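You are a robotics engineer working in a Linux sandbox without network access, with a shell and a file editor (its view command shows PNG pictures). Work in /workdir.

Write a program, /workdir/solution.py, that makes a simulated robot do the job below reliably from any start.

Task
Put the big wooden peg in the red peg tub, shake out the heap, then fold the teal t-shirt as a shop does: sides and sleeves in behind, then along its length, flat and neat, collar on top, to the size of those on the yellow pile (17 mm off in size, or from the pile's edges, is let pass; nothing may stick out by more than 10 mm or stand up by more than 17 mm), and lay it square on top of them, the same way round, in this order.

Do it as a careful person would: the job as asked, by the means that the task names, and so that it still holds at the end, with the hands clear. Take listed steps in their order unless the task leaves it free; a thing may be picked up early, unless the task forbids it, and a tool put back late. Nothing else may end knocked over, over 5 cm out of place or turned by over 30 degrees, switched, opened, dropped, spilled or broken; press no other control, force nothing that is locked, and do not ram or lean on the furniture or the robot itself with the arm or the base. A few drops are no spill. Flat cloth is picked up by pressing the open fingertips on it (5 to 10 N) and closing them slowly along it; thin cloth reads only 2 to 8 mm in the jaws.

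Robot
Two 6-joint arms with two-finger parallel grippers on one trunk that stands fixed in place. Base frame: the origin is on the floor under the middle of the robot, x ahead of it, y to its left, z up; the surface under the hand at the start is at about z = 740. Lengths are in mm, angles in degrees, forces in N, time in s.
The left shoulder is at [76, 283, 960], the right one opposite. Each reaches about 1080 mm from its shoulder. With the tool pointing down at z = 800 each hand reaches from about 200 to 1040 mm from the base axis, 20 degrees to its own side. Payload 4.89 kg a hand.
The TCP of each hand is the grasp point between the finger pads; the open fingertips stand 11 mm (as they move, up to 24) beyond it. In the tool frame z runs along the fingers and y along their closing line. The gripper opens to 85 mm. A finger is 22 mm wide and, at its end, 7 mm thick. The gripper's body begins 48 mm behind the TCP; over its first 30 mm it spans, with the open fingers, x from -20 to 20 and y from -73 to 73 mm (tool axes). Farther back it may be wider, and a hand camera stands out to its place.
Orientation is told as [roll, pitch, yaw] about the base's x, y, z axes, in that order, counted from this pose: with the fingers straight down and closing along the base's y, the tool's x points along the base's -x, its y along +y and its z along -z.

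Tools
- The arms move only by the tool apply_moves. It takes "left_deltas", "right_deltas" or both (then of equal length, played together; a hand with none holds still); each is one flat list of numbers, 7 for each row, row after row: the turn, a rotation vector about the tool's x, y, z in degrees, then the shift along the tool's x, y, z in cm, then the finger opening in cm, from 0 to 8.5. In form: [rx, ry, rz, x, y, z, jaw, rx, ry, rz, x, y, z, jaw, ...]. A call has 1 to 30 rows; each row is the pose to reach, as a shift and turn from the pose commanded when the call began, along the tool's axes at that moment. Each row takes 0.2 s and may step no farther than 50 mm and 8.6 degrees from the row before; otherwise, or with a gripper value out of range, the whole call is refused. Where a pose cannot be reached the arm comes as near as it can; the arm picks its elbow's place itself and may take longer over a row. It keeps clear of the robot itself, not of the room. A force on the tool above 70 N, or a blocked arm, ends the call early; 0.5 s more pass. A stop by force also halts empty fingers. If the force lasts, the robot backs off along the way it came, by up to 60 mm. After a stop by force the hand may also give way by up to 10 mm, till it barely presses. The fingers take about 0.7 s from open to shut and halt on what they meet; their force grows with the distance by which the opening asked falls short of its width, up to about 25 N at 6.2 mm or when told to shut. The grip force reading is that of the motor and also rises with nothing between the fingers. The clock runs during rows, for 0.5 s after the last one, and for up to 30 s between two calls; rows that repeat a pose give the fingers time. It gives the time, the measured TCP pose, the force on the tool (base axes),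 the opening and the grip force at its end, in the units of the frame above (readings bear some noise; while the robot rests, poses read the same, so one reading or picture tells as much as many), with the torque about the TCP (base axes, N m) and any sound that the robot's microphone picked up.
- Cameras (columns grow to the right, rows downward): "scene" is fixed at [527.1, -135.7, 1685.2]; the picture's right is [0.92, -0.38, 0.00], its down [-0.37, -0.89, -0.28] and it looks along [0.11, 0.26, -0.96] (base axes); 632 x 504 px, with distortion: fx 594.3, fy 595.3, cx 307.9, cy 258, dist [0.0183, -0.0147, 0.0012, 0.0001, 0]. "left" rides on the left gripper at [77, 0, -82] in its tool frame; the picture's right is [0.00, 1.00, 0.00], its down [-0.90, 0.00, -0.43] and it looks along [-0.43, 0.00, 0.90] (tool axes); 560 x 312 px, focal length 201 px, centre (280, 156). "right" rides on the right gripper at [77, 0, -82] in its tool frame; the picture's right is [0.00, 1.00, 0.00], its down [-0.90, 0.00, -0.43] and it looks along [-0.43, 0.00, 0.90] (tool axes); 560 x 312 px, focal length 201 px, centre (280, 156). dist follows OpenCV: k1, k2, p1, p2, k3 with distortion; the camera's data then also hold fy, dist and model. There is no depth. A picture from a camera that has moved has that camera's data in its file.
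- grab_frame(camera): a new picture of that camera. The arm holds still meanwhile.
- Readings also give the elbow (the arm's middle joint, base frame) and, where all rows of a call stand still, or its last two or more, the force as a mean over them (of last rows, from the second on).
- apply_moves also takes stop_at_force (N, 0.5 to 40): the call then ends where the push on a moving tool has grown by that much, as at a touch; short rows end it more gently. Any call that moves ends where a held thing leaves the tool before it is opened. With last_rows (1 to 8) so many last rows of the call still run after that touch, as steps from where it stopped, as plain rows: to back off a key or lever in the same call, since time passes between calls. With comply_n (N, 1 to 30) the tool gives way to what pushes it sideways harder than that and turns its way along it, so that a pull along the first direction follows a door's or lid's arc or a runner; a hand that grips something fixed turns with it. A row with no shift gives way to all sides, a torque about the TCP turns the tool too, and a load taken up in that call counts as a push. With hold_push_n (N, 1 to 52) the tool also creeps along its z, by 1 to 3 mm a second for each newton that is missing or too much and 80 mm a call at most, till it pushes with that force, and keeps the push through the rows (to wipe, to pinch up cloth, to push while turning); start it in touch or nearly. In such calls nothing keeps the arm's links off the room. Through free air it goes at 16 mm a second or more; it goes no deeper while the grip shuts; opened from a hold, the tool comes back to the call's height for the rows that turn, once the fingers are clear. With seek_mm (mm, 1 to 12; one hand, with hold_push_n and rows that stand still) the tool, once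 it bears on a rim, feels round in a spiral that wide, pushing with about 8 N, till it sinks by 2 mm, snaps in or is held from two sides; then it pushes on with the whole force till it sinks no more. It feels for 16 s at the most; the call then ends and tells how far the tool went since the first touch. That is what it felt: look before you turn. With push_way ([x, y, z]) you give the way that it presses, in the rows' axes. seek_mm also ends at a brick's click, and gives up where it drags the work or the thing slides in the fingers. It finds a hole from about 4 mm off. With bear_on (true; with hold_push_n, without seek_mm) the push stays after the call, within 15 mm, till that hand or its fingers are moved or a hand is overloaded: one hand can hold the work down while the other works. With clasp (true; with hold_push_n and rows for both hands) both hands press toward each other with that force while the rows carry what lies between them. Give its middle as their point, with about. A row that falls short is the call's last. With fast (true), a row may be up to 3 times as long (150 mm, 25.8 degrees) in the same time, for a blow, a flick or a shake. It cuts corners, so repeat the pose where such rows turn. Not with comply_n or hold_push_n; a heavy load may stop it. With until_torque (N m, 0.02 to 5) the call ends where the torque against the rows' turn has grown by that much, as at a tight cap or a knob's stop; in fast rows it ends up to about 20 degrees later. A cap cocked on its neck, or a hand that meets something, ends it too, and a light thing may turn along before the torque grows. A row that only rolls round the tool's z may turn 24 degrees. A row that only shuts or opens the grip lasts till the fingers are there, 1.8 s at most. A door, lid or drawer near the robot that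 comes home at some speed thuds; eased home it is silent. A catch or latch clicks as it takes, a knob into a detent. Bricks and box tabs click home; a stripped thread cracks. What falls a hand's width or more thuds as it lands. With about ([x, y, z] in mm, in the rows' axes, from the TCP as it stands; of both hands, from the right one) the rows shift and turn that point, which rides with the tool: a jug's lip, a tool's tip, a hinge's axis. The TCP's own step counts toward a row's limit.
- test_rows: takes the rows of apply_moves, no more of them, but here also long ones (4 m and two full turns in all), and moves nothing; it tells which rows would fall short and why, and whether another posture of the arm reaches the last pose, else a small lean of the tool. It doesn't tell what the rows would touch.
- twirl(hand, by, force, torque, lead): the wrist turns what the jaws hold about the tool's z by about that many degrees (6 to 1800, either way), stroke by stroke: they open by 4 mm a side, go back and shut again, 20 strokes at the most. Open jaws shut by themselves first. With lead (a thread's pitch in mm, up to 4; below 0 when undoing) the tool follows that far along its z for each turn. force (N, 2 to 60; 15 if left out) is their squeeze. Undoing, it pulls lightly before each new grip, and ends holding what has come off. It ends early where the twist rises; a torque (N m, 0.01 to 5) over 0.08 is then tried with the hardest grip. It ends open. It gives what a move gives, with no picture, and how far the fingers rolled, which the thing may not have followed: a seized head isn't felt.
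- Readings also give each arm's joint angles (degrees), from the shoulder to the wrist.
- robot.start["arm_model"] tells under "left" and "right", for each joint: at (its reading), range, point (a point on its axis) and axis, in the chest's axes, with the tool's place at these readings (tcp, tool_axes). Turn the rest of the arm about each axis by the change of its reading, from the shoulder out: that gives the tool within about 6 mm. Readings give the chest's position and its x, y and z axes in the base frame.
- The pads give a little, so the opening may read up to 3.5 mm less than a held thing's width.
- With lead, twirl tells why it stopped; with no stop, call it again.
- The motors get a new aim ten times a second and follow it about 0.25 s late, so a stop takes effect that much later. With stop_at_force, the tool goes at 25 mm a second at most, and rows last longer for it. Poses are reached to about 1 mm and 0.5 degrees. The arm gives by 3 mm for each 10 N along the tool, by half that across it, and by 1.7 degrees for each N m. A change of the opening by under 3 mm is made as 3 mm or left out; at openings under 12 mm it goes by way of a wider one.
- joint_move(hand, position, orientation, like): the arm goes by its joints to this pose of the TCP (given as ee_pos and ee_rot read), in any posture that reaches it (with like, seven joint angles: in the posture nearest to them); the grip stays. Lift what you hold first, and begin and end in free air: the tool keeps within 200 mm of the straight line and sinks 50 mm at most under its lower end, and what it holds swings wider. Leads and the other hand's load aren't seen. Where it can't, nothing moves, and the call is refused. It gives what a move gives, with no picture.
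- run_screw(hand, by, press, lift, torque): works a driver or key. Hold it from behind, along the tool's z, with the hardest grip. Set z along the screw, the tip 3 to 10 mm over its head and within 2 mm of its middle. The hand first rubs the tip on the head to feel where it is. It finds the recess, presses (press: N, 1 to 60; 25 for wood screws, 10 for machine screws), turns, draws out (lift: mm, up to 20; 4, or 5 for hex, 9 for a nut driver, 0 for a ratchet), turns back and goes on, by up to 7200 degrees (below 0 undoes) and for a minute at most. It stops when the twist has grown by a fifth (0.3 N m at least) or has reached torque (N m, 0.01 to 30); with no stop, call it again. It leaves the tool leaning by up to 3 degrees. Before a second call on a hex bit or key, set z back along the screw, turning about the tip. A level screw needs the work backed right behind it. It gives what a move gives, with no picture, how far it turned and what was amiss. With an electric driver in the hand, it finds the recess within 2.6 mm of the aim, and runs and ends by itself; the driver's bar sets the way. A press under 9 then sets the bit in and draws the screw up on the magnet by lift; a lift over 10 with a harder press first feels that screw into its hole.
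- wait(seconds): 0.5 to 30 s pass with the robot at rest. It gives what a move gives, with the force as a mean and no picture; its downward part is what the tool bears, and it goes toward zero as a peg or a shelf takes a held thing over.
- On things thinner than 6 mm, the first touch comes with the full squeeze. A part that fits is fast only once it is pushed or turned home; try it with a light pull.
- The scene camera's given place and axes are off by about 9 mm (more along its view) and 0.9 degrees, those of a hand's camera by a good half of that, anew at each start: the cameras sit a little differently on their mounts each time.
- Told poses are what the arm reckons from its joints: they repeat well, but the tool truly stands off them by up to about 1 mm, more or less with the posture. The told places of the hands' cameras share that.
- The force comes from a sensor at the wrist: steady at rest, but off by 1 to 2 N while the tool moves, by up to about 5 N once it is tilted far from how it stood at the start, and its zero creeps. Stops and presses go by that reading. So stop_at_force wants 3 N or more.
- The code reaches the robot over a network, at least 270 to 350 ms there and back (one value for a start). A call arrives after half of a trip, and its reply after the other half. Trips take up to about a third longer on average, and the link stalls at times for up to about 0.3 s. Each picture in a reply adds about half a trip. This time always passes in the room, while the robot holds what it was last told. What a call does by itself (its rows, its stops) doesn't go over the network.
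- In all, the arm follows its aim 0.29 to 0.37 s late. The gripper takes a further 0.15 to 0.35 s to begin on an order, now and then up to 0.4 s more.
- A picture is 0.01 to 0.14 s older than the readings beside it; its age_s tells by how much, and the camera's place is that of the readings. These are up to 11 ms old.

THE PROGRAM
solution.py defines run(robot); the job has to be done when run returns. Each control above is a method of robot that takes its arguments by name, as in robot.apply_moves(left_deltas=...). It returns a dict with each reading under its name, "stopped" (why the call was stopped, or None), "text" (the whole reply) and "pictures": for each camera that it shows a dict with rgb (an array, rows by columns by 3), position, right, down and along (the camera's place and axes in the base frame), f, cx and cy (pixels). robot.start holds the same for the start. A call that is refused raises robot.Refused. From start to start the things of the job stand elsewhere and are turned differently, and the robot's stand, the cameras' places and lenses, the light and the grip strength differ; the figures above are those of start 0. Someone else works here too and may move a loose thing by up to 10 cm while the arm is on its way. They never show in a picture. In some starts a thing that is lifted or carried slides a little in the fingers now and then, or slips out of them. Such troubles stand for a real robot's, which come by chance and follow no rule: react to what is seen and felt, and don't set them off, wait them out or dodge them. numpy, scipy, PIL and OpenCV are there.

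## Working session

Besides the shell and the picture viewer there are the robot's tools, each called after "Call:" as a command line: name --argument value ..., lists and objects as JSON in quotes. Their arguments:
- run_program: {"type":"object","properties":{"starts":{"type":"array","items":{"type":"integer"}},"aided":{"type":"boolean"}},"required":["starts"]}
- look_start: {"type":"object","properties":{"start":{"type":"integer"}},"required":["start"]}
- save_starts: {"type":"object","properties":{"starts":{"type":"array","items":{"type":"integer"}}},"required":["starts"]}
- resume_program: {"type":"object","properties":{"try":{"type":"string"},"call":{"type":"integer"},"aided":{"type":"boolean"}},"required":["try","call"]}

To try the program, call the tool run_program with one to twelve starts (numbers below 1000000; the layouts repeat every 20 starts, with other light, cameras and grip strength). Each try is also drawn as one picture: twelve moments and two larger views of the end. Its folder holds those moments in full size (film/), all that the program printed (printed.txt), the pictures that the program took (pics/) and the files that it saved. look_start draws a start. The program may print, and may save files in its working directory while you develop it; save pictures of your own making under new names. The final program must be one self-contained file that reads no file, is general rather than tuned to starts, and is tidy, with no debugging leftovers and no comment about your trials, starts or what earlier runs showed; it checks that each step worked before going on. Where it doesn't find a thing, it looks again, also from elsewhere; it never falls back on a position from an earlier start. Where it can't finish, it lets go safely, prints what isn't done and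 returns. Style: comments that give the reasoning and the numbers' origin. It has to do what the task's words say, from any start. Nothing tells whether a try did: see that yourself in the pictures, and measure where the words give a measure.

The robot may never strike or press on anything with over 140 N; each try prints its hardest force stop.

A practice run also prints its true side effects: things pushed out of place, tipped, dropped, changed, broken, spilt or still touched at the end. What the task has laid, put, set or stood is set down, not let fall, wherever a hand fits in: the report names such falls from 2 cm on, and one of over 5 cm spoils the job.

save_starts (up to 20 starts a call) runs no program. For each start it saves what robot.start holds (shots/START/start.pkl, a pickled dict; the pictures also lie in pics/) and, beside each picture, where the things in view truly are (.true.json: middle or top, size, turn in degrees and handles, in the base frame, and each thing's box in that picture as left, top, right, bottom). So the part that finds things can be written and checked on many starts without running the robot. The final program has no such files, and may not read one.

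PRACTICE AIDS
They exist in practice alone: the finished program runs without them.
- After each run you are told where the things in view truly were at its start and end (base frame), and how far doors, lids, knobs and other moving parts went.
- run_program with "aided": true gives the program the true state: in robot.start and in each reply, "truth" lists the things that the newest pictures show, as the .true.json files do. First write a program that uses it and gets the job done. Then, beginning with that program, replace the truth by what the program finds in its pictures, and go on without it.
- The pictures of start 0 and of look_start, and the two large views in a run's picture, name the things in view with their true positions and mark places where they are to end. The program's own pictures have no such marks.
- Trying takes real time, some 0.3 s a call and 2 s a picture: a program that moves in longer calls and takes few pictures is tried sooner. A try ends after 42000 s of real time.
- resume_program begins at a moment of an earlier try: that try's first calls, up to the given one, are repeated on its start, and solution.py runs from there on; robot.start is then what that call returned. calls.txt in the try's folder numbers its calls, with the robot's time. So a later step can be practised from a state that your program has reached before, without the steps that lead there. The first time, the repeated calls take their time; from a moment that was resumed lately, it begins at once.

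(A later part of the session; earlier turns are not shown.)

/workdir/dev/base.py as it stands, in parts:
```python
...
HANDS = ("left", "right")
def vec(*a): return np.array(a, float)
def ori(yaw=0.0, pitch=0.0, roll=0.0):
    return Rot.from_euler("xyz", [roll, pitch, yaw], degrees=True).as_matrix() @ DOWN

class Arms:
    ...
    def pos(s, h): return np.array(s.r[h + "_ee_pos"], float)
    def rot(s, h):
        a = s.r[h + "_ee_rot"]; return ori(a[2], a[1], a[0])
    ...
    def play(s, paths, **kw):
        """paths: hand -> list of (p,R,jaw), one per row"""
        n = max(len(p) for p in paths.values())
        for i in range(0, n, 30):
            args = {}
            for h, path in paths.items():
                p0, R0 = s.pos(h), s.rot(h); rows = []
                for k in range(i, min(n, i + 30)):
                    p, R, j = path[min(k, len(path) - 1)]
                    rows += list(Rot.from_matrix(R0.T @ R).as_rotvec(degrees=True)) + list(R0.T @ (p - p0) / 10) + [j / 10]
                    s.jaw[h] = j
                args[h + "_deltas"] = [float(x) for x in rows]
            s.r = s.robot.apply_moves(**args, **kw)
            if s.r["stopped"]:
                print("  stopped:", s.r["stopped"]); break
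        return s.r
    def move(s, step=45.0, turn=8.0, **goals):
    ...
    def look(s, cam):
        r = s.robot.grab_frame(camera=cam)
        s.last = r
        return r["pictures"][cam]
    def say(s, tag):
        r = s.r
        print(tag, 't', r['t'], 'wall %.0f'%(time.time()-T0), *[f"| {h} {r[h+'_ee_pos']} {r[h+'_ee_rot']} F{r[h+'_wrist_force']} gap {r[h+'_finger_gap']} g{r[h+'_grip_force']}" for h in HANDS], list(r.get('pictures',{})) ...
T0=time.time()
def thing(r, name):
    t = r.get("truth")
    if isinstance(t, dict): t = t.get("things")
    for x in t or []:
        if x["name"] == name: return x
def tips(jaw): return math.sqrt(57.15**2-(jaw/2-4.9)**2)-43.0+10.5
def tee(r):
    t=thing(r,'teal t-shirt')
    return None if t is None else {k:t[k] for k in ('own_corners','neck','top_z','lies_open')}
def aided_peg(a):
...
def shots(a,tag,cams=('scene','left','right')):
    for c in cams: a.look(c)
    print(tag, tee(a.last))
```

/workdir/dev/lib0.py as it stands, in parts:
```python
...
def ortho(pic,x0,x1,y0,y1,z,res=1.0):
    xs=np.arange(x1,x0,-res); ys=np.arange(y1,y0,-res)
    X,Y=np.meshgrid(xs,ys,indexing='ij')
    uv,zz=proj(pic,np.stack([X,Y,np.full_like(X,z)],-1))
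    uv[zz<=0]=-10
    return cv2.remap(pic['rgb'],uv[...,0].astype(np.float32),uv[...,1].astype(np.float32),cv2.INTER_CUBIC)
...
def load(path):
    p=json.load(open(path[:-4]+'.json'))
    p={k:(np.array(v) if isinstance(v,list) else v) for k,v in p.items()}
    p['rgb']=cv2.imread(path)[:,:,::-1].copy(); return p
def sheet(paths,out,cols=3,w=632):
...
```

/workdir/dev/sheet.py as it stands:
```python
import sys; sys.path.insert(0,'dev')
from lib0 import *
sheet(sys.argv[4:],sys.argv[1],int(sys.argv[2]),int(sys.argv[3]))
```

View /workdir/v/a.png

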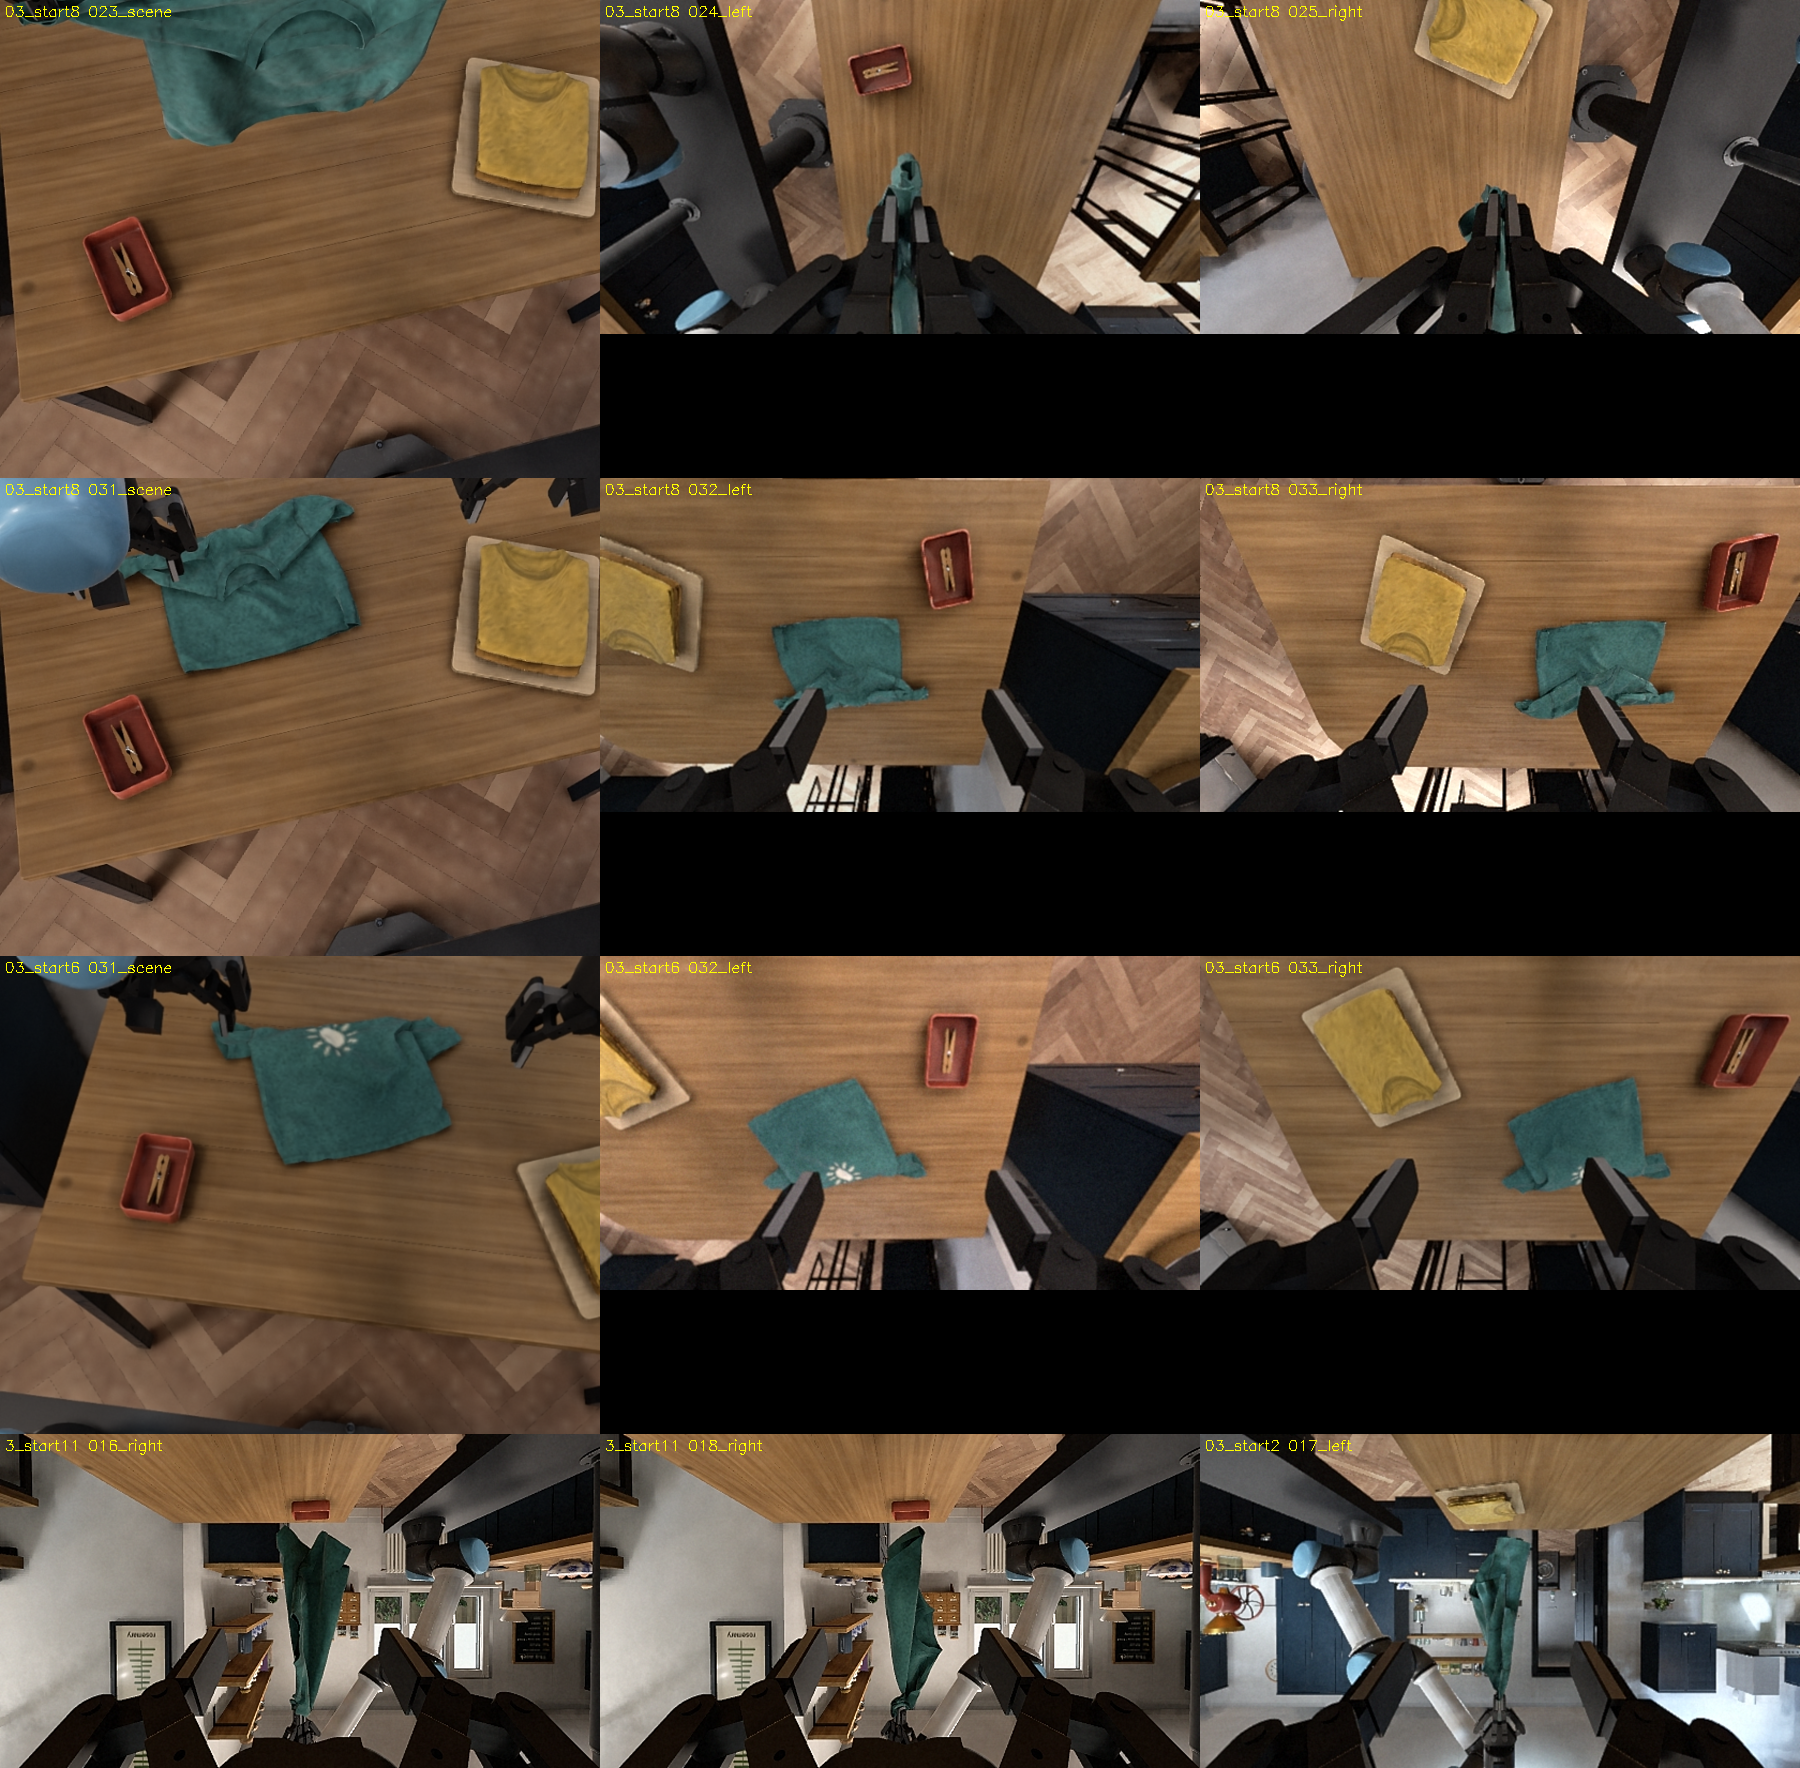

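```bash
cd /workdir
python3 - <<'E'
import re
s=open('/workdir/dev/base.py').read()
s=s.replace("""        print(tag, 't', r['t']""","""        log(tag, 't', r['t']""").replace("""print("  stopped:", s.r["stopped"])""","""log("  stopped:", s.r["stopped"])""").replace("    print(tag, tee(a.last))","    log(tag, tee(a.last))")
s=s.replace(", list(r.get('pictures',{})))",")")
s+='''
def log(*a):
    with open('log.txt','a') as f: print(*a,file=f)
STARTS=%r
def which(robot):
    t=thing(robot.start,'red peg tub')['centre']
    return min(range(20),key=lambda i:np.hypot(STARTS[i][0]-t[0],STARTS[i][1]-t[1]))
Z=vec(0,0,1)
def pinch(a,pts,j=40,hz=900):
    """pts: hand->(xy,yaw)"""
    P={h:vec(p[0],p[1],0) for h,(p,y) in pts.items()}
    a.move(**{h:[(P[h]+Z*hz,ori(y),j),(P[h]+Z*(740+tips(j)+7),)] for h,(p,y) in pts.items()}); a.say('above')
    a.play({h:[(a.pos(h),a.rot(h),j)]*2 for h in pts},hold_push_n=7); a.say('pressed')
    a.play({h:[(a.pos(h),a.rot(h),0)] for h in pts},hold_push_n=7); a.say('pinched')
''' % [[664,274],[701,423],[551,404],[453,322],[667,390],[712,475],[519,401],[721,334],[538,402],[671,413],[606,442],[500,391],[571,312],[576,265],[624,407],[682,318],[646,469],[650,463],[692,484],[762,360]]
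s+='''
YC=[-30,60,90,-25,105,165,90,0,115,110,140,90,15,-50,115,20,140,145,180,60]
FRONT=[520,470,370,320,520,520,320,470,370,420,420,320,370,370,420,470,420,420,470,520]
def pair(x,yc,w,z,yl=-90,yr=90,lean=0,j=None):
    L=Rot.from_euler('y',-lean,degrees=True).as_matrix()
    return {'left':(vec(x,yc+w,z),L@ori(yl),j),'right':(vec(x,yc-w,z),L@ori(yr),j)}
def legs(*ps): return {h:[p[h] for p in ps] for h in HANDS}
'''
open('/workdir/dev/base.py','w').write(s)
E
cat > dev/e3.py <<'E'
def top(a,xc,yc,tag):
    a.move(left=(vec(xc-30,yc+110,1160),ori(0,10),85),right=(vec(xc-30,yc-110,1160),ori(0,10),85))
    shots(a,tag); return thing(a.last,'teal t-shirt')
def run(robot):
    a = Arms(robot); n=which(robot); yc=YC[n]; fr=FRONT[n]
    sh = thing(robot.start, 'teal t-shirt'); c=vec(*sh['centre']); c[2]=0
    sg = 1 if sh['neck'][1]>c[1] else -1
    # calibration pictures
    for yaw,z in ((0,1100),(70,980),(-70,980),(-140,1050)):
        a.move(left=(vec(fr+200,yc+230,z),ori(yaw,0),85),right=(vec(fr+200,yc-230,z),ori(-yaw,0),85)); a.look('left'); a.look('right')
    aided_peg(a)
    A=c+sg*vec(74,52,0); B=c+sg*vec(-86,-56,0)
    PL,PR=(A,B) if sg>0 else (B,A)
    yl,yr=(-132,90) if sg>0 else (-90,48)
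    a.move(left=(PL+[0,120,980],ori(yl),40),right=(PR+[0,-120,980],ori(yr),40))
    pinch(a,{'left':(PL,yl),'right':(PR,yr)})
    w=222; x0=fr+50
    a.move(**legs({'left':(PL+Z*900,),'right':(PR+Z*900,)},pair(x0+30,yc,w,1150))); a.say('lifted')
    if n%2==0:
        a.move(**legs(*[pair(x0+30,yc,w,z) for z in (1270,1270,1150,1150,1270,1270,1150,1150)]),step=140,fast=True); a.say('shaken')
    a.move(**legs(pair(x0,yc,w,1080),pair(x0+380,yc,w,785))); a.say('laid')
    a.move(left=(None,None,50),right=(None,None,50))
    t=top(a,fr+250,yc,'pass1')
    H=sorted([vec(*p) for p in t['own_corners'][:2]],key=lambda p:-p[1])
    e=H[0]-H[1]; e[2]=0; e/=np.linalg.norm(e); u=vec(e[1],-e[0],0)
    ang=math.degrees(math.atan2(u[1],u[0]))
    var={3:0,8:1,9:2,11:3,12:0,16:1,17:2,2:0,6:1,10:2,13:4,14:3}[n]
    j,ins=(40,12) if n%2 else (30,20)
    pinch(a,{'left':(H[0]-e*16+u*ins,ang-90),'right':(H[1]+e*16+u*ins,ang+90)},j)
    shots(a,'pinched',('left','right'))
    w=133; d=-1 if sg>0 else 1
    xe=fr+60 if d<0 else fr+450
    L=400; D=100
    xs=xe-d*(L+D)
    ln=35 if d<0 else 0
    xm=(H[0][0]+H[1][0])/2
    if var==4:
        a.move(**legs(pair(xm+150,yc,w,1100),pair(fr-20,yc,w,1230),pair(fr-50,yc,w,900))); a.say('hang'); shots(a,'hang',('scene',))
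        a.move(**legs(pair(fr+50,yc,w,830),pair(xe,yc,w,790),pair(xe,yc,w,775)))
    else:
        xh=xs if var!=2 else (xs+xe)/2+d*100
        a.move(**legs(pair(xm+150,yc,w,1100),pair(xh,yc,w,1210,lean=ln))); a.say('hang'); shots(a,'hang',('scene',))
        if var==1:
            a.move(**legs(*[pair(xh,yc,w,z,lean=ln) for z in (1290,1290,1190,1190,1290,1290,1190,1190,1190)]),step=140,fast=True); a.say('shaken'); shots(a,'shaken',('scene',))
        if var in(0,1):
            a.move(**legs(pair(xs,yc,w,1170,lean=ln),pair(xe-d*60,yc,w,800),pair(xe,yc,w,775)))
        elif var==3:
            a.move(**legs(pair(xe-d*100,yc,w,830),pair(xe,yc,w,775)),step=140,turn=24,fast=True)
        else:
            a.move(**legs(pair(xh-d*280,yc,w,1170,lean=ln),pair(xh-d*230,yc,w,1040,lean=ln/2),pair(xe-d*140,yc,w,830),pair(xe,yc,w,775)),step=145,turn=24,fast=True)
    a.say('laid')
    a.move(left=(None,None,40),right=(None,None,40))
    t=top(a,fr+250,yc,'pass2')
    print(n,var,t['lies_open'],t['top_z'])
E
cat dev/base.py dev/e3.py > solution.py
```

```text
(no output)
```

Call:
run_program --starts '[3,8,9,11,12,16,17,2,6,10,13,14]' --aided true

```text
start 3: the program ran to its end; ended at 83 s after 41 calls; force stops 0; side effects: none; picture: runs/004_start3/film.png
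truly, at the start (base frame, mm): big wooden peg middle [420.0, 135.0, 748.0], turned -65.0 degrees; tub top [453.0, 322.0, 744.0], turned -95.0 degrees; teal t-shirt middle [541.0, -92.0, 772.0], its own corners (two of the hem, then the upper outer ends) [[545.0, -171.0, 741.0], [536.0, -99.0, 741.0], [639.0, -43.0, 741.0], [464.0, -147.0, 741.0]], the middle of its top edge [563.0, -8.0, 745.0], 20% lying open; red peg tub middle [453.0, 322.0, 760.0], turned -95.0 degrees; folded yellow t-shirt middle [557.0, -484.0, 781.0], turned -106.0 degrees
truly, at the end (base frame, mm): big wooden peg middle [454.0, 323.0, 752.0], turned -5.0 degrees; tub top [453.0, 322.0, 744.0], turned -95.0 degrees; teal t-shirt middle [582.0, -15.0, 745.0], its own corners (two of the hem, then the upper outer ends) [[362.0, -176.0, 742.0], [366.0, 124.0, 742.0], [694.0, 144.0, 741.0], [654.0, -192.0, 741.0]], the middle of its top edge [777.0, -14.0, 744.0], 89% lying open
3 0 0.89 772.0

start 8: the program ran to its end; ended at 80 s after 44 calls; force stops 0; side effects: none; picture: runs/004_start8/film.png
truly, at the start (base frame, mm): big wooden peg middle [463.0, 213.0, 748.0], turned -98.0 degrees; tub top [538.0, 402.0, 744.0], turned -77.0 degrees; teal t-shirt middle [591.0, 8.0, 772.0], its own corners (two of the hem, then the upper outer ends) [[595.0, -71.0, 741.0], [587.0, 1.0, 741.0], [689.0, 57.0, 741.0], [514.0, -47.0, 741.0]], the middle of its top edge [613.0, 92.0, 745.0], 20% lying open; red peg tub middle [538.0, 402.0, 760.0], turned -77.0 degrees; folded yellow t-shirt middle [634.0, -281.0, 781.0], turned -113.0 degrees; folded yellow t-shirt middle [627.0, -284.0, 760.0], turned -116.0 degrees; airing board middle [631.0, -285.0, 745.0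], turned -115.0 degrees
truly, at the end (base frame, mm): tub top [538.0, 402.0, 744.0], turned -77.0 degrees; teal t-shirt middle [626.0, 119.0, 745.0], its own corners (two of the hem, then the upper outer ends) [[424.0, -23.0, 742.0], [416.0, 262.0, 743.0], [711.0, 274.0, 741.0], [714.0, -88.0, 751.0]], the middle of its top edge [820.0, 119.0, 742.0], 89% lying open; red peg tub middle [538.0, 402.0, 760.0], turned -77.0 degrees
8 1 0.89 770.0

start 9: the program ran to its end; ended at 85 s after 41 calls; force stops 0; side effects: none; picture: runs/004_start9/film.png
truly, at the start (base frame, mm): big wooden peg middle [511.0, 241.0, 748.0], turned -89.0 degrees; tub top [671.0, 413.0, 744.0], turned -77.0 degrees; teal t-shirt middle [641.0, 8.0, 772.0], its own corners (two of the hem, then the upper outer ends) [[645.0, -71.0, 741.0], [637.0, 1.0, 741.0], [739.0, 57.0, 741.0], [564.0, -47.0, 741.0]], the middle of its top edge [663.0, 92.0, 745.0], 20% lying open; red peg tub middle [671.0, 413.0, 760.0], turned -77.0 degrees; folded yellow t-shirt middle [676.0, -263.0, 781.0], turned -92.0 degrees; folded yellow t-shirt middle [670.0, -269.0, 760.0], turned -95.0 degrees; airing board middle [675.0, -268.0, 745.0], turned -93.0 degrees
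truly, at the end (base frame, mm): big wooden peg middle [671.0, 413.0, 752.0], turned 13.0 degrees; tub top [671.0, 413.0, 744.0], turned -77.0 degrees; teal t-shirt middle [673.0, 113.0, 747.0], its own corners (two of the hem, then the upper outer ends) [[456.0, -38.0, 742.0], [462.0, 261.0, 741.0], [792.0, 330.0, 752.0], [772.0, -98.0, 753.0]], the middle of its top edge [809.0, 126.0, 746.0], 83% lying open
9 2 0.83 777.0

start 11: the program ran to its end; ended at 81 s after 41 calls; force stops 0; side effects: none; picture: runs/004_start11/film.png
truly, at the start (base frame, mm): big wooden peg middle [390.0, 191.0, 748.0], turned 130.0 degrees; tub top [500.0, 391.0, 744.0], turned -84.0 degrees; teal t-shirt middle [541.0, 8.0, 772.0], its own corners (two of the hem, then the upper outer ends) [[545.0, -71.0, 741.0], [537.0, 1.0, 741.0], [639.0, 57.0, 741.0], [464.0, -47.0, 741.0]], the middle of its top edge [563.0, 92.0, 745.0], 20% lying open; red peg tub middle [500.0, 391.0, 760.0], turned -84.0 degrees; folded yellow t-shirt middle [581.0, -279.0, 781.0], turned -87.0 degrees; folded yellow t-shirt middle [576.0, -285.0, 760.0], turned -90.0 degrees; airing board middle [580.0, -284.0, 745.0], turned -88.0 degrees
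truly, at the end (base frame, mm): big wooden peg middle [500.0, 391.0, 752.0], turned -174.0 degrees; tub top [500.0, 391.0, 744.0], turned -84.0 degrees; teal t-shirt middle [567.0, 109.0, 746.0], its own corners (two of the hem, then the upper outer ends) [[365.0, -30.0, 742.0], [379.0, 234.0, 741.0], [648.0, 242.0, 741.0], [655.0, -50.0, 750.0]], the middle of its top edge [753.0, 115.0, 742.0], 83% lying open
11 3 0.83 767.0

start 12: the program ran to its end; ended at 86 s after 42 calls; force stops 0; side effects: none; picture: runs/004_start12/film.png
truly, at the start (base frame, mm): big wooden peg middle [492.0, 115.0, 748.0], turned -82.0 degrees; tub top [571.0, 312.0, 744.0], turned -91.0 degrees; teal t-shirt middle [591.0, -92.0, 772.0], its own corners (two of the hem, then the upper outer ends) [[595.0, -171.0, 741.0], [586.0, -99.0, 741.0], [689.0, -43.0, 741.0], [514.0, -147.0, 741.0]], the middle of its top edge [613.0, -8.0, 745.0], 20% lying open; folded yellow t-shirt middle [575.0, -373.0, 781.0], turned -78.0 degrees; folded yellow t-shirt middle [571.0, -380.0, 760.0], turned -81.0 degrees; airing board middle [575.0, -378.0, 745.0], turned -79.0 degrees; red peg tub middle [571.0, 312.0, 760.0], turned -91.0 degrees
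truly, at the end (base frame, mm): big wooden peg middle [571.0, 312.0, 752.0], turned -1.0 degrees; tub top [571.0, 312.0, 744.0], turned -91.0 degrees; teal t-shirt middle [623.0, 35.0, 745.0], its own corners (two of the hem, then the upper outer ends) [[409.0, -134.0, 742.0], [420.0, 154.0, 742.0], [722.0, 200.0, 741.0], [700.0, -129.0, 748.0]], the middle of its top edge [816.0, 42.0, 746.0], 88% lying open; red peg tub middle [571.0, 312.0, 760.0], turned -91.0 degrees
12 0 0.88 772.0

start 16: the program ran to its end; ended at 84 s after 44 calls; force stops 0; side effects: none; picture: runs/004_start16/film.png
truly, at the start (base frame, mm): big wooden peg middle [497.0, 289.0, 748.0], turned -69.0 degrees; tub top [646.0, 469.0, 744.0], turned -64.0 degrees; teal t-shirt middle [641.0, 58.0, 772.0], its own corners (two of the hem, then the upper outer ends) [[645.0, -21.0, 741.0], [637.0, 51.0, 741.0], [739.0, 107.0, 741.0], [564.0, 3.0, 741.0]], the middle of its top edge [663.0, 142.0, 745.0], 20% lying open; folded yellow t-shirt middle [637.0, -271.0, 781.0], turned -71.0 degrees; red peg tub middle [646.0, 469.0, 760.0], turned -64.0 degrees; folded yellow t-shirt middle [634.0, -278.0, 760.0], turned -74.0 degrees; airing board middle [637.0, -276.0, 745.0], turned -72.0 degrees
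truly, at the end (base frame, mm): big wooden peg middle [647.0, 469.0, 752.0], turned 26.0 degrees; tub top [646.0, 469.0, 744.0], turned -64.0 degrees; teal t-shirt middle [886.0, 190.0, 765.0], its own corners (two of the hem, then the upper outer ends) [[836.0, 13.0, 764.0], [970.0, 251.0, 744.0], [914.0, 338.0, 741.0], [837.0, 23.0, 747.0]], the middle of its top edge [852.0, 242.0, 745.0], 22% lying open
16 1 0.22 822.0

start 17: the program ran to its end; ended at 78 s after 41 calls; force stops 0; side effects: none; picture: runs/004_start17/film.png
truly, at the start (base frame, mm): big wooden peg middle [502.0, 260.0, 748.0], turned 26.0 degrees; tub top [650.0, 463.0, 744.0], turned -118.0 degrees; teal t-shirt middle [641.0, 58.0, 772.0], its own corners (two of the hem, then the upper outer ends) [[645.0, -21.0, 741.0], [637.0, 51.0, 741.0], [739.0, 107.0, 741.0], [564.0, 3.0, 741.0]], the middle of its top edge [663.0, 142.0, 745.0], 20% lying open; red peg tub middle [650.0, 463.0, 760.0], turned -118.0 degrees; folded yellow t-shirt middle [673.0, -226.0, 781.0], turned -82.0 degrees; folded yellow t-shirt middle [669.0, -232.0, 760.0], turned -85.0 degrees; airing board middle [673.0, -231.0, 745.0], turned -84.0 degrees
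truly, at the end (base frame, mm): big wooden peg middle [550.0, 315.0, 748.0], turned 40.0 degrees; tub top [650.0, 463.0, 744.0], turned -118.0 degrees; teal t-shirt middle [680.0, 144.0, 745.0], its own corners (two of the hem, then the upper outer ends) [[460.0, -7.0, 753.0], [470.0, 300.0, 749.0], [774.0, 369.0, 742.0], [770.0, -74.0, 750.0]], the middle of its top edge [873.0, 142.0, 747.0], 93% lying open
17 2 0.93 770.0

start 2: the program ran to its end; ended at 85 s after 42 calls; force stops 0; side effects: none; picture: runs/004_start2/film.png
truly, at the start (base frame, mm): big wooden peg middle [476.0, 229.0, 748.0], turned -119.0 degrees; tub top [551.0, 404.0, 744.0], turned -89.0 degrees; teal t-shirt middle [609.0, 2.0, 772.0], its own corners (two of the hem, then the upper outer ends) [[605.0, 81.0, 741.0], [613.0, 9.0, 741.0], [511.0, -48.0, 741.0], [686.0, 57.0, 741.0]], the middle of its top edge [587.0, -82.0, 745.0], 20% lying open; red peg tub middle [551.0, 404.0, 760.0], turned -89.0 degrees; folded yellow t-shirt middle [555.0, -330.0, 781.0], turned -77.0 degrees; folded yellow t-shirt middle [551.0, -337.0, 760.0], turned -79.0 degrees; airing board middle [555.0, -335.0, 745.0], turned -78.0 degrees
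truly, at the end (base frame, mm): big wooden peg middle [476.0, 229.0, 748.0], turned -119.0 degrees; tub top [551.0, 404.0, 744.0], turned -89.0 degrees; teal t-shirt middle [627.0, 89.0, 745.0], its own corners (two of the hem, then the upper outer ends) [[801.0, 247.0, 754.0], [798.0, -57.0, 750.0], [556.0, -82.0, 745.0], [515.0, 313.0, 749.0]], the middle of its top edge [429.0, 84.0, 742.0], 88% lying open
2 0 0.88 770.0

start 6: the program ran to its end; ended at 89 s after 44 calls; force stops 0; side effects: none; picture: runs/004_start6/film.png
truly, at the start (base frame, mm): big wooden peg middle [445.0, 244.0, 748.0], turned -87.0 degrees; tub top [519.0, 401.0, 744.0], turned -91.0 degrees; teal t-shirt middle [559.0, 2.0, 772.0], its own corners (two of the hem, then the upper outer ends) [[555.0, 81.0, 741.0], [563.0, 9.0, 741.0], [461.0, -48.0, 741.0], [636.0, 57.0, 741.0]], the middle of its top edge [537.0, -82.0, 745.0], 20% lying open; red peg tub middle [519.0, 401.0, 760.0], turned -91.0 degrees; folded yellow t-shirt middle [536.0, -334.0, 781.0], turned -68.0 degrees; folded yellow t-shirt middle [533.0, -342.0, 760.0], turned -71.0 degrees; airing board middle [536.0, -339.0, 745.0], turned -69.0 degrees
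truly, at the end (base frame, mm): big wooden peg middle [518.0, 401.0, 752.0], turned -1.0 degrees; tub top [519.0, 401.0, 744.0], turned -91.0 degrees; teal t-shirt middle [579.0, 88.0, 745.0], its own corners (two of the hem, then the upper outer ends) [[759.0, 250.0, 758.0], [752.0, -61.0, 760.0], [502.0, -119.0, 741.0], [470.0, 316.0, 760.0]], the middle of its top edge [381.0, 87.0, 742.0], 89% lying open
6 1 0.89 769.0

start 10: the program ran to its end; ended at 85 s after 42 calls; force stops 0; side effects: none; picture: runs/004_start10/film.png
truly, at the start (base frame, mm): big wooden peg middle [537.0, 317.0, 748.0], turned 47.0 degrees; tub top [606.0, 442.0, 744.0], turned -103.0 degrees; teal t-shirt middle [659.0, 52.0, 772.0], its own corners (two of the hem, then the upper outer ends) [[655.0, 131.0, 741.0], [663.0, 59.0, 741.0], [561.0, 3.0, 741.0], [736.0, 107.0, 741.0]], the middle of its top edge [637.0, -32.0, 745.0], 20% lying open; folded yellow t-shirt middle [638.0, -216.0, 781.0], turned -88.0 degrees; folded yellow t-shirt middle [633.0, -222.0, 760.0], turned -91.0 degrees; red peg tub middle [606.0, 442.0, 760.0], turned -103.0 degrees; airing board middle [637.0, -221.0, 745.0], turned -89.0 degrees
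truly, at the end (base frame, mm): big wooden peg middle [537.0, 317.0, 748.0], turned 47.0 degrees; tub top [606.0, 442.0, 744.0], turned -103.0 degrees; teal t-shirt middle [688.0, 133.0, 747.0], its own corners (two of the hem, then the upper outer ends) [[857.0, 296.0, 751.0], [856.0, -8.0, 748.0], [580.0, -93.0, 746.0], [609.0, 332.0, 755.0]], the middle of its top edge [597.0, 125.0, 742.0], 77% lying open
10 2 0.77 777.0

start 13: the program ran to its end; ended at 79 s after 41 calls; force stops 0; side effects: none; picture: runs/004_start13/film.png
truly, at the start (base frame, mm): big wooden peg middle [465.0, 67.0, 748.0], turned -97.0 degrees; tub top [576.0, 265.0, 744.0], turned -59.0 degrees; teal t-shirt middle [609.0, -148.0, 772.0], its own corners (two of the hem, then the upper outer ends) [[605.0, -69.0, 741.0], [613.0, -141.0, 741.0], [511.0, -198.0, 741.0], [686.0, -93.0, 741.0]], the middle of its top edge [587.0, -232.0, 745.0], 20% lying open; red peg tub middle [576.0, 265.0, 760.0], turned -59.0 degrees; folded yellow t-shirt middle [610.0, -442.0, 781.0], turned -109.0 degrees; folded yellow t-shirt middle [603.0, -446.0, 760.0], turned -111.0 degrees; airing board middle [607.0, -446.0, 745.0], turned -110.0 degrees
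truly, at the end (base frame, mm): big wooden peg middle [465.0, 67.0, 748.0], turned -97.0 degrees; tub top [576.0, 265.0, 744.0], turned -59.0 degrees; teal t-shirt middle [630.0, -48.0, 744.0], its own corners (two of the hem, then the upper outer ends) [[841.0, 94.0, 756.0], [847.0, -195.0, 756.0], [499.0, -218.0, 748.0], [523.0, 176.0, 755.0]], the middle of its top edge [434.0, -54.0, 742.0], 94% lying open
13 4 0.94 766.0

start 14: the program crashed; ended at 23 s after 16 calls; force stops 0; side effects: none; picture: runs/004_start14/film.png
truly, at the start (base frame, mm): big wooden peg middle [518.0, 192.0, 748.0], turned -127.0 degrees; tub top [624.0, 407.0, 744.0], turned -82.0 degrees; teal t-shirt middle [659.0, 2.0, 772.0], its own corners (two of the hem, then the upper outer ends) [[655.0, 81.0, 741.0], [663.0, 9.0, 741.0], [561.0, -48.0, 741.0], [736.0, 57.0, 741.0]], the middle of its top edge [637.0, -82.0, 745.0], 20% lying open; folded yellow t-shirt middle [630.0, -255.0, 781.0], turned -98.0 degrees; folded yellow t-shirt middle [624.0, -261.0, 760.0], turned -101.0 degrees; airing board middle [628.0, -260.0, 745.0], turned -99.0 degrees; red peg tub middle [624.0, 407.0, 760.0], turned -82.0 degrees
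truly, at the end (base frame, mm): big wooden peg middle [518.0, 192.0, 748.0], turned -127.0 degrees; tub top [624.0, 407.0, 744.0], turned -82.0 degrees; teal t-shirt middle [659.0, 2.0, 772.0], its own corners (two of the hem, then the upper outer ends) [[655.0, 81.0, 741.0], [663.0, 9.0, 741.0], [561.0, -48.0, 741.0], [736.0, 57.0, 741.0]], the middle of its top edge [637.0, -82.0, 745.0], 20% lying open; red peg tub middle [624.0, 407.0, 760.0], turned -82.0 degrees; folded yellow t-shirt middle [630.0, -255.0, 781.0], turned -98.0 degrees; folded yellow t-shirt middle [624.0, -261.0, 760.0], turned -101.0 degrees; airing board middle [628.0, -260.0, 745.0], turned -99.0 degrees
Traceback (most recent call last):
  File "solution.py", line 118, in run
    aided_peg(a)
    ~~~~~~~~~^^^
  File "solution.py", line 81, in aided_peg
    a.move(left=[(p + [0, 0, 120],), (t + [0, 0, 110], ori(ty)),(vec(t[0], t[1], 772),)])
    ~~~~~~^^^^^^^^^^^^^^^^^^^^^^^^^^^^^^^^^^^^^^^^^^^^^^^^^^^^^^^^^^^^^^^^^^^^^^^^^^^^^^^
  File "solution.py", line 56, in move
    return s.play(paths, **kw)
           ~~~~~~^^^^^^^^^^^^^
  File "solution.py", line 32, in play
    s.r = s.robot.apply_moves(**args, **kw)
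          ~~~~~~~~~~~~~~~~~~~^^^^^^^^^^^^^^
Refused: row 1 steps farther than a row can; nothing moved
```

```bash
cd /workdir; ls runs runs/004_start3; for d in runs/004*; do echo == $d $(grep -c stopped $d/log.txt) $(tail -2 $d/log.txt | head -1 | cut -c1-25) ; done
```

```text
runs:
002_start8
003_start11
003_start2
003_start6
003_start8
004_start10
004_start11
004_start12
004_start13
004_start14
004_start16
004_start17
004_start2
004_start3
004_start6
004_start8
004_start9

runs/004_start3:
calls.txt
film
film.png
log.txt
pics
printed.txt
solution.py
== runs/004_start10 0 laid t 77.6 wall 1219 | l
== runs/004_start11 0 laid t 74.4 wall 1087 | l
== runs/004_start12 0 laid t 79.4 wall 1184 | l
== runs/004_start13 0 laid t 72.4 wall 1116 | l
== runs/004_start14
== runs/004_start16 0 laid t 77.8 wall 1138 | l
== runs/004_start17 0 laid t 71.6 wall 946 | le
== runs/004_start2 0 laid t 78.0 wall 1097 | l
== runs/004_start3 0 laid t 76.5 wall 1069 | l
== runs/004_start6 0 laid t 83.0 wall 1184 | l
== runs/004_start8 0 laid t 73.1 wall 1161 | l
== runs/004_start9 0 laid t 77.0 wall 1030 | lgrep: runs/004_start14/log.txt: No such file or directory
tail: cannot open 'runs/004_start14/log.txt' for reading: No such file or directory
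```

```bash
cd /workdir; cat >> dev/lib0.py <<'E'
def pics(run,cam=None):
    return [p for p in sorted(glob.glob(f'{run}/pics/*.png')) if cam is None or p.endswith(cam+'.png')]
def teal(rgb):
    f=rgb.astype(np.float32); return (f[...,1]-f[...,0])/(f[...,1]+f[...,0]+12)>0.08
def auto(path,half=280,res=1.0,z=743):
    p=load(path); o=ortho(p,200,1300,-500,700,z,4)
    n,l,st,ce=cv2.connectedComponentsWithStats(teal(o).astype(np.uint8))
    if n<2: return np.zeros((int(2*half/res),)*2+(3,),np.uint8)
    k=1+np.argmax(st[1:,4]); cy=700-4*(st[k,0]+st[k,2]/2); cx=1300-4*(st[k,1]+st[k,3]/2)
    im=ortho(p,cx-half,cx+half,cy-half,cy+half,z,res)[:,:,::-1].copy()
    cv2.putText(im,path.split('/')[1].replace('start','')+' '+os.path.basename(path)[:-4]+' (%d,%d)'%(cx,cy),(4,14),0,0.45,(0,255,255),1)
    return im
E
python3 - <<'E'
import sys; sys.path.insert(0,'dev')
from lib0 import *
ims=[auto(pics(f'runs/004_start{i}','left')[-1],280,1.15) for i in (3,8,9,11,12,16,17,2,6,10,13)]
sheet(ims,'v/a.png',4,487)
E
for i in 2 10 13 17 16; do grep -h "^pinched t" runs/004_start$i/log.txt | cut -c1-220; done; cat runs/004_start2/calls.txt | sed -n 9,20p | tr '\n' ';'
```

```text
pinched t 40.1 wall 225 | left [695.4, 58.7, 768.7] [-0.1, -0.1, -90.1] F[-0.8, 0.1, 6.9] gap 2.9 g22.6 | right [535.9, -50.0, 766.4] [0.0, 0.0, 47.9] F[0.9, -0.6, 7.1] gap 4.8 g22.6
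pinched t 67.8 wall 867 | left [559.4, 184.6, 766.4] [0.2, -0.2, -85.5] F[0.2, 0.9, 6.1] gap 3.8 g8.0 | right [583.1, -92.5, 766.6] [-0.1, -0.1, 95.0] F[-0.6, -0.1, 6.8] gap 3.2 g7.3
pinched t 41.3 wall 295 | left [745.9, 107.6, 769.1] [0.0, -0.3, -90.1] F[-1.1, 0.1, 7.4] gap 2.0 g45.2 | right [585.7, -0.7, 766.2] [0.0, 0.1, 48.0] F[-0.8, -0.3, 6.7] gap 4.4 g44.3
pinched t 69.0 wall 911 | left [607.5, 237.9, 766.5] [0.0, -0.2, -84.7] F[-0.4, 0.2, 7.0] gap 3.6 g12.2 | right [632.7, -31.3, 766.2] [0.0, -0.1, 95.1] F[-0.3, -0.2, 6.9] gap 3.2 g45.1
pinched t 35.2 wall 288 | left [696.2, -92.2, 769.4] [0.4, 0.0, -90.0] F[-0.5, -1.1, 6.2] gap 2.6 g33.2 | right [535.6, -199.4, 766.3] [0.0, -0.2, 47.6] F[0.9, 0.1, 7.0] gap 4.3 g33.3
pinched t 61.2 wall 864 | left [537.0, 75.8, 766.6] [0.1, -0.2, -64.3] F[-1.1, 0.4, 7.3] gap 3.3 g34.0 | right [656.9, -170.5, 766.2] [0.0, 0.2, 115.6] F[1.5, 0.2, 8.1] gap 4.3 g8.2
pinched t 40.4 wall 263 | left [716.5, 109.3, 766.4] [0.2, 0.0, -132.2] F[-1.1, 0.1, 6.3] gap 4.8 g26.6 | right [555.6, 3.0, 770.1] [-0.4, -0.4, 90.1] F[0.0, 1.2, 6.8] gap 2.9 g26.2
pinched t 62.3 wall 708 | left [650.1, 320.0, 766.0] [0.0, 0.1, -99.1] F[0.3, -0.2, 6.4] gap 3.2 g25.9 | right [607.2, 47.5, 767.0] [-0.1, -0.2, 80.6] F[1.3, -0.6, 5.7] gap 3.5 g25.8
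pinched t 41.7 wall 311 | left [716.1, 109.5, 765.9] [0.2, 0.1, -132.1] F[0.2, -1.1, 6.3] gap 4.3 g43.7 | right [555.3, 3.0, 769.2] [-0.4, -0.5, 90.3] F[0.4, 0.9, 6.9] gap 2.3 g43.6
pinched t 70.8 wall 976 | left [638.0, 311.1, 766.3] [0.0, 0.0, -95.8] F[0.6, 1.5, 6.7] gap 3.6 g13.7 | right [611.8, 42.8, 766.6] [0.0, -0.2, 84.2] F[0.8, -0.3, 6.7] gap 4.0 g14.4
9 11.6 s grab_frame;10 14.5 s apply_moves;11 14.8 s grab_frame;12 15.3 s grab_frame;13 17.6 s apply_moves;14 19.6 s apply_moves;15 26.4 s apply_moves;16 28.1 s apply_moves;17 30.0 s apply_moves;18 33.5 s apply_moves;19 35.9 s apply_moves;20 37.2 s apply_moves;
```

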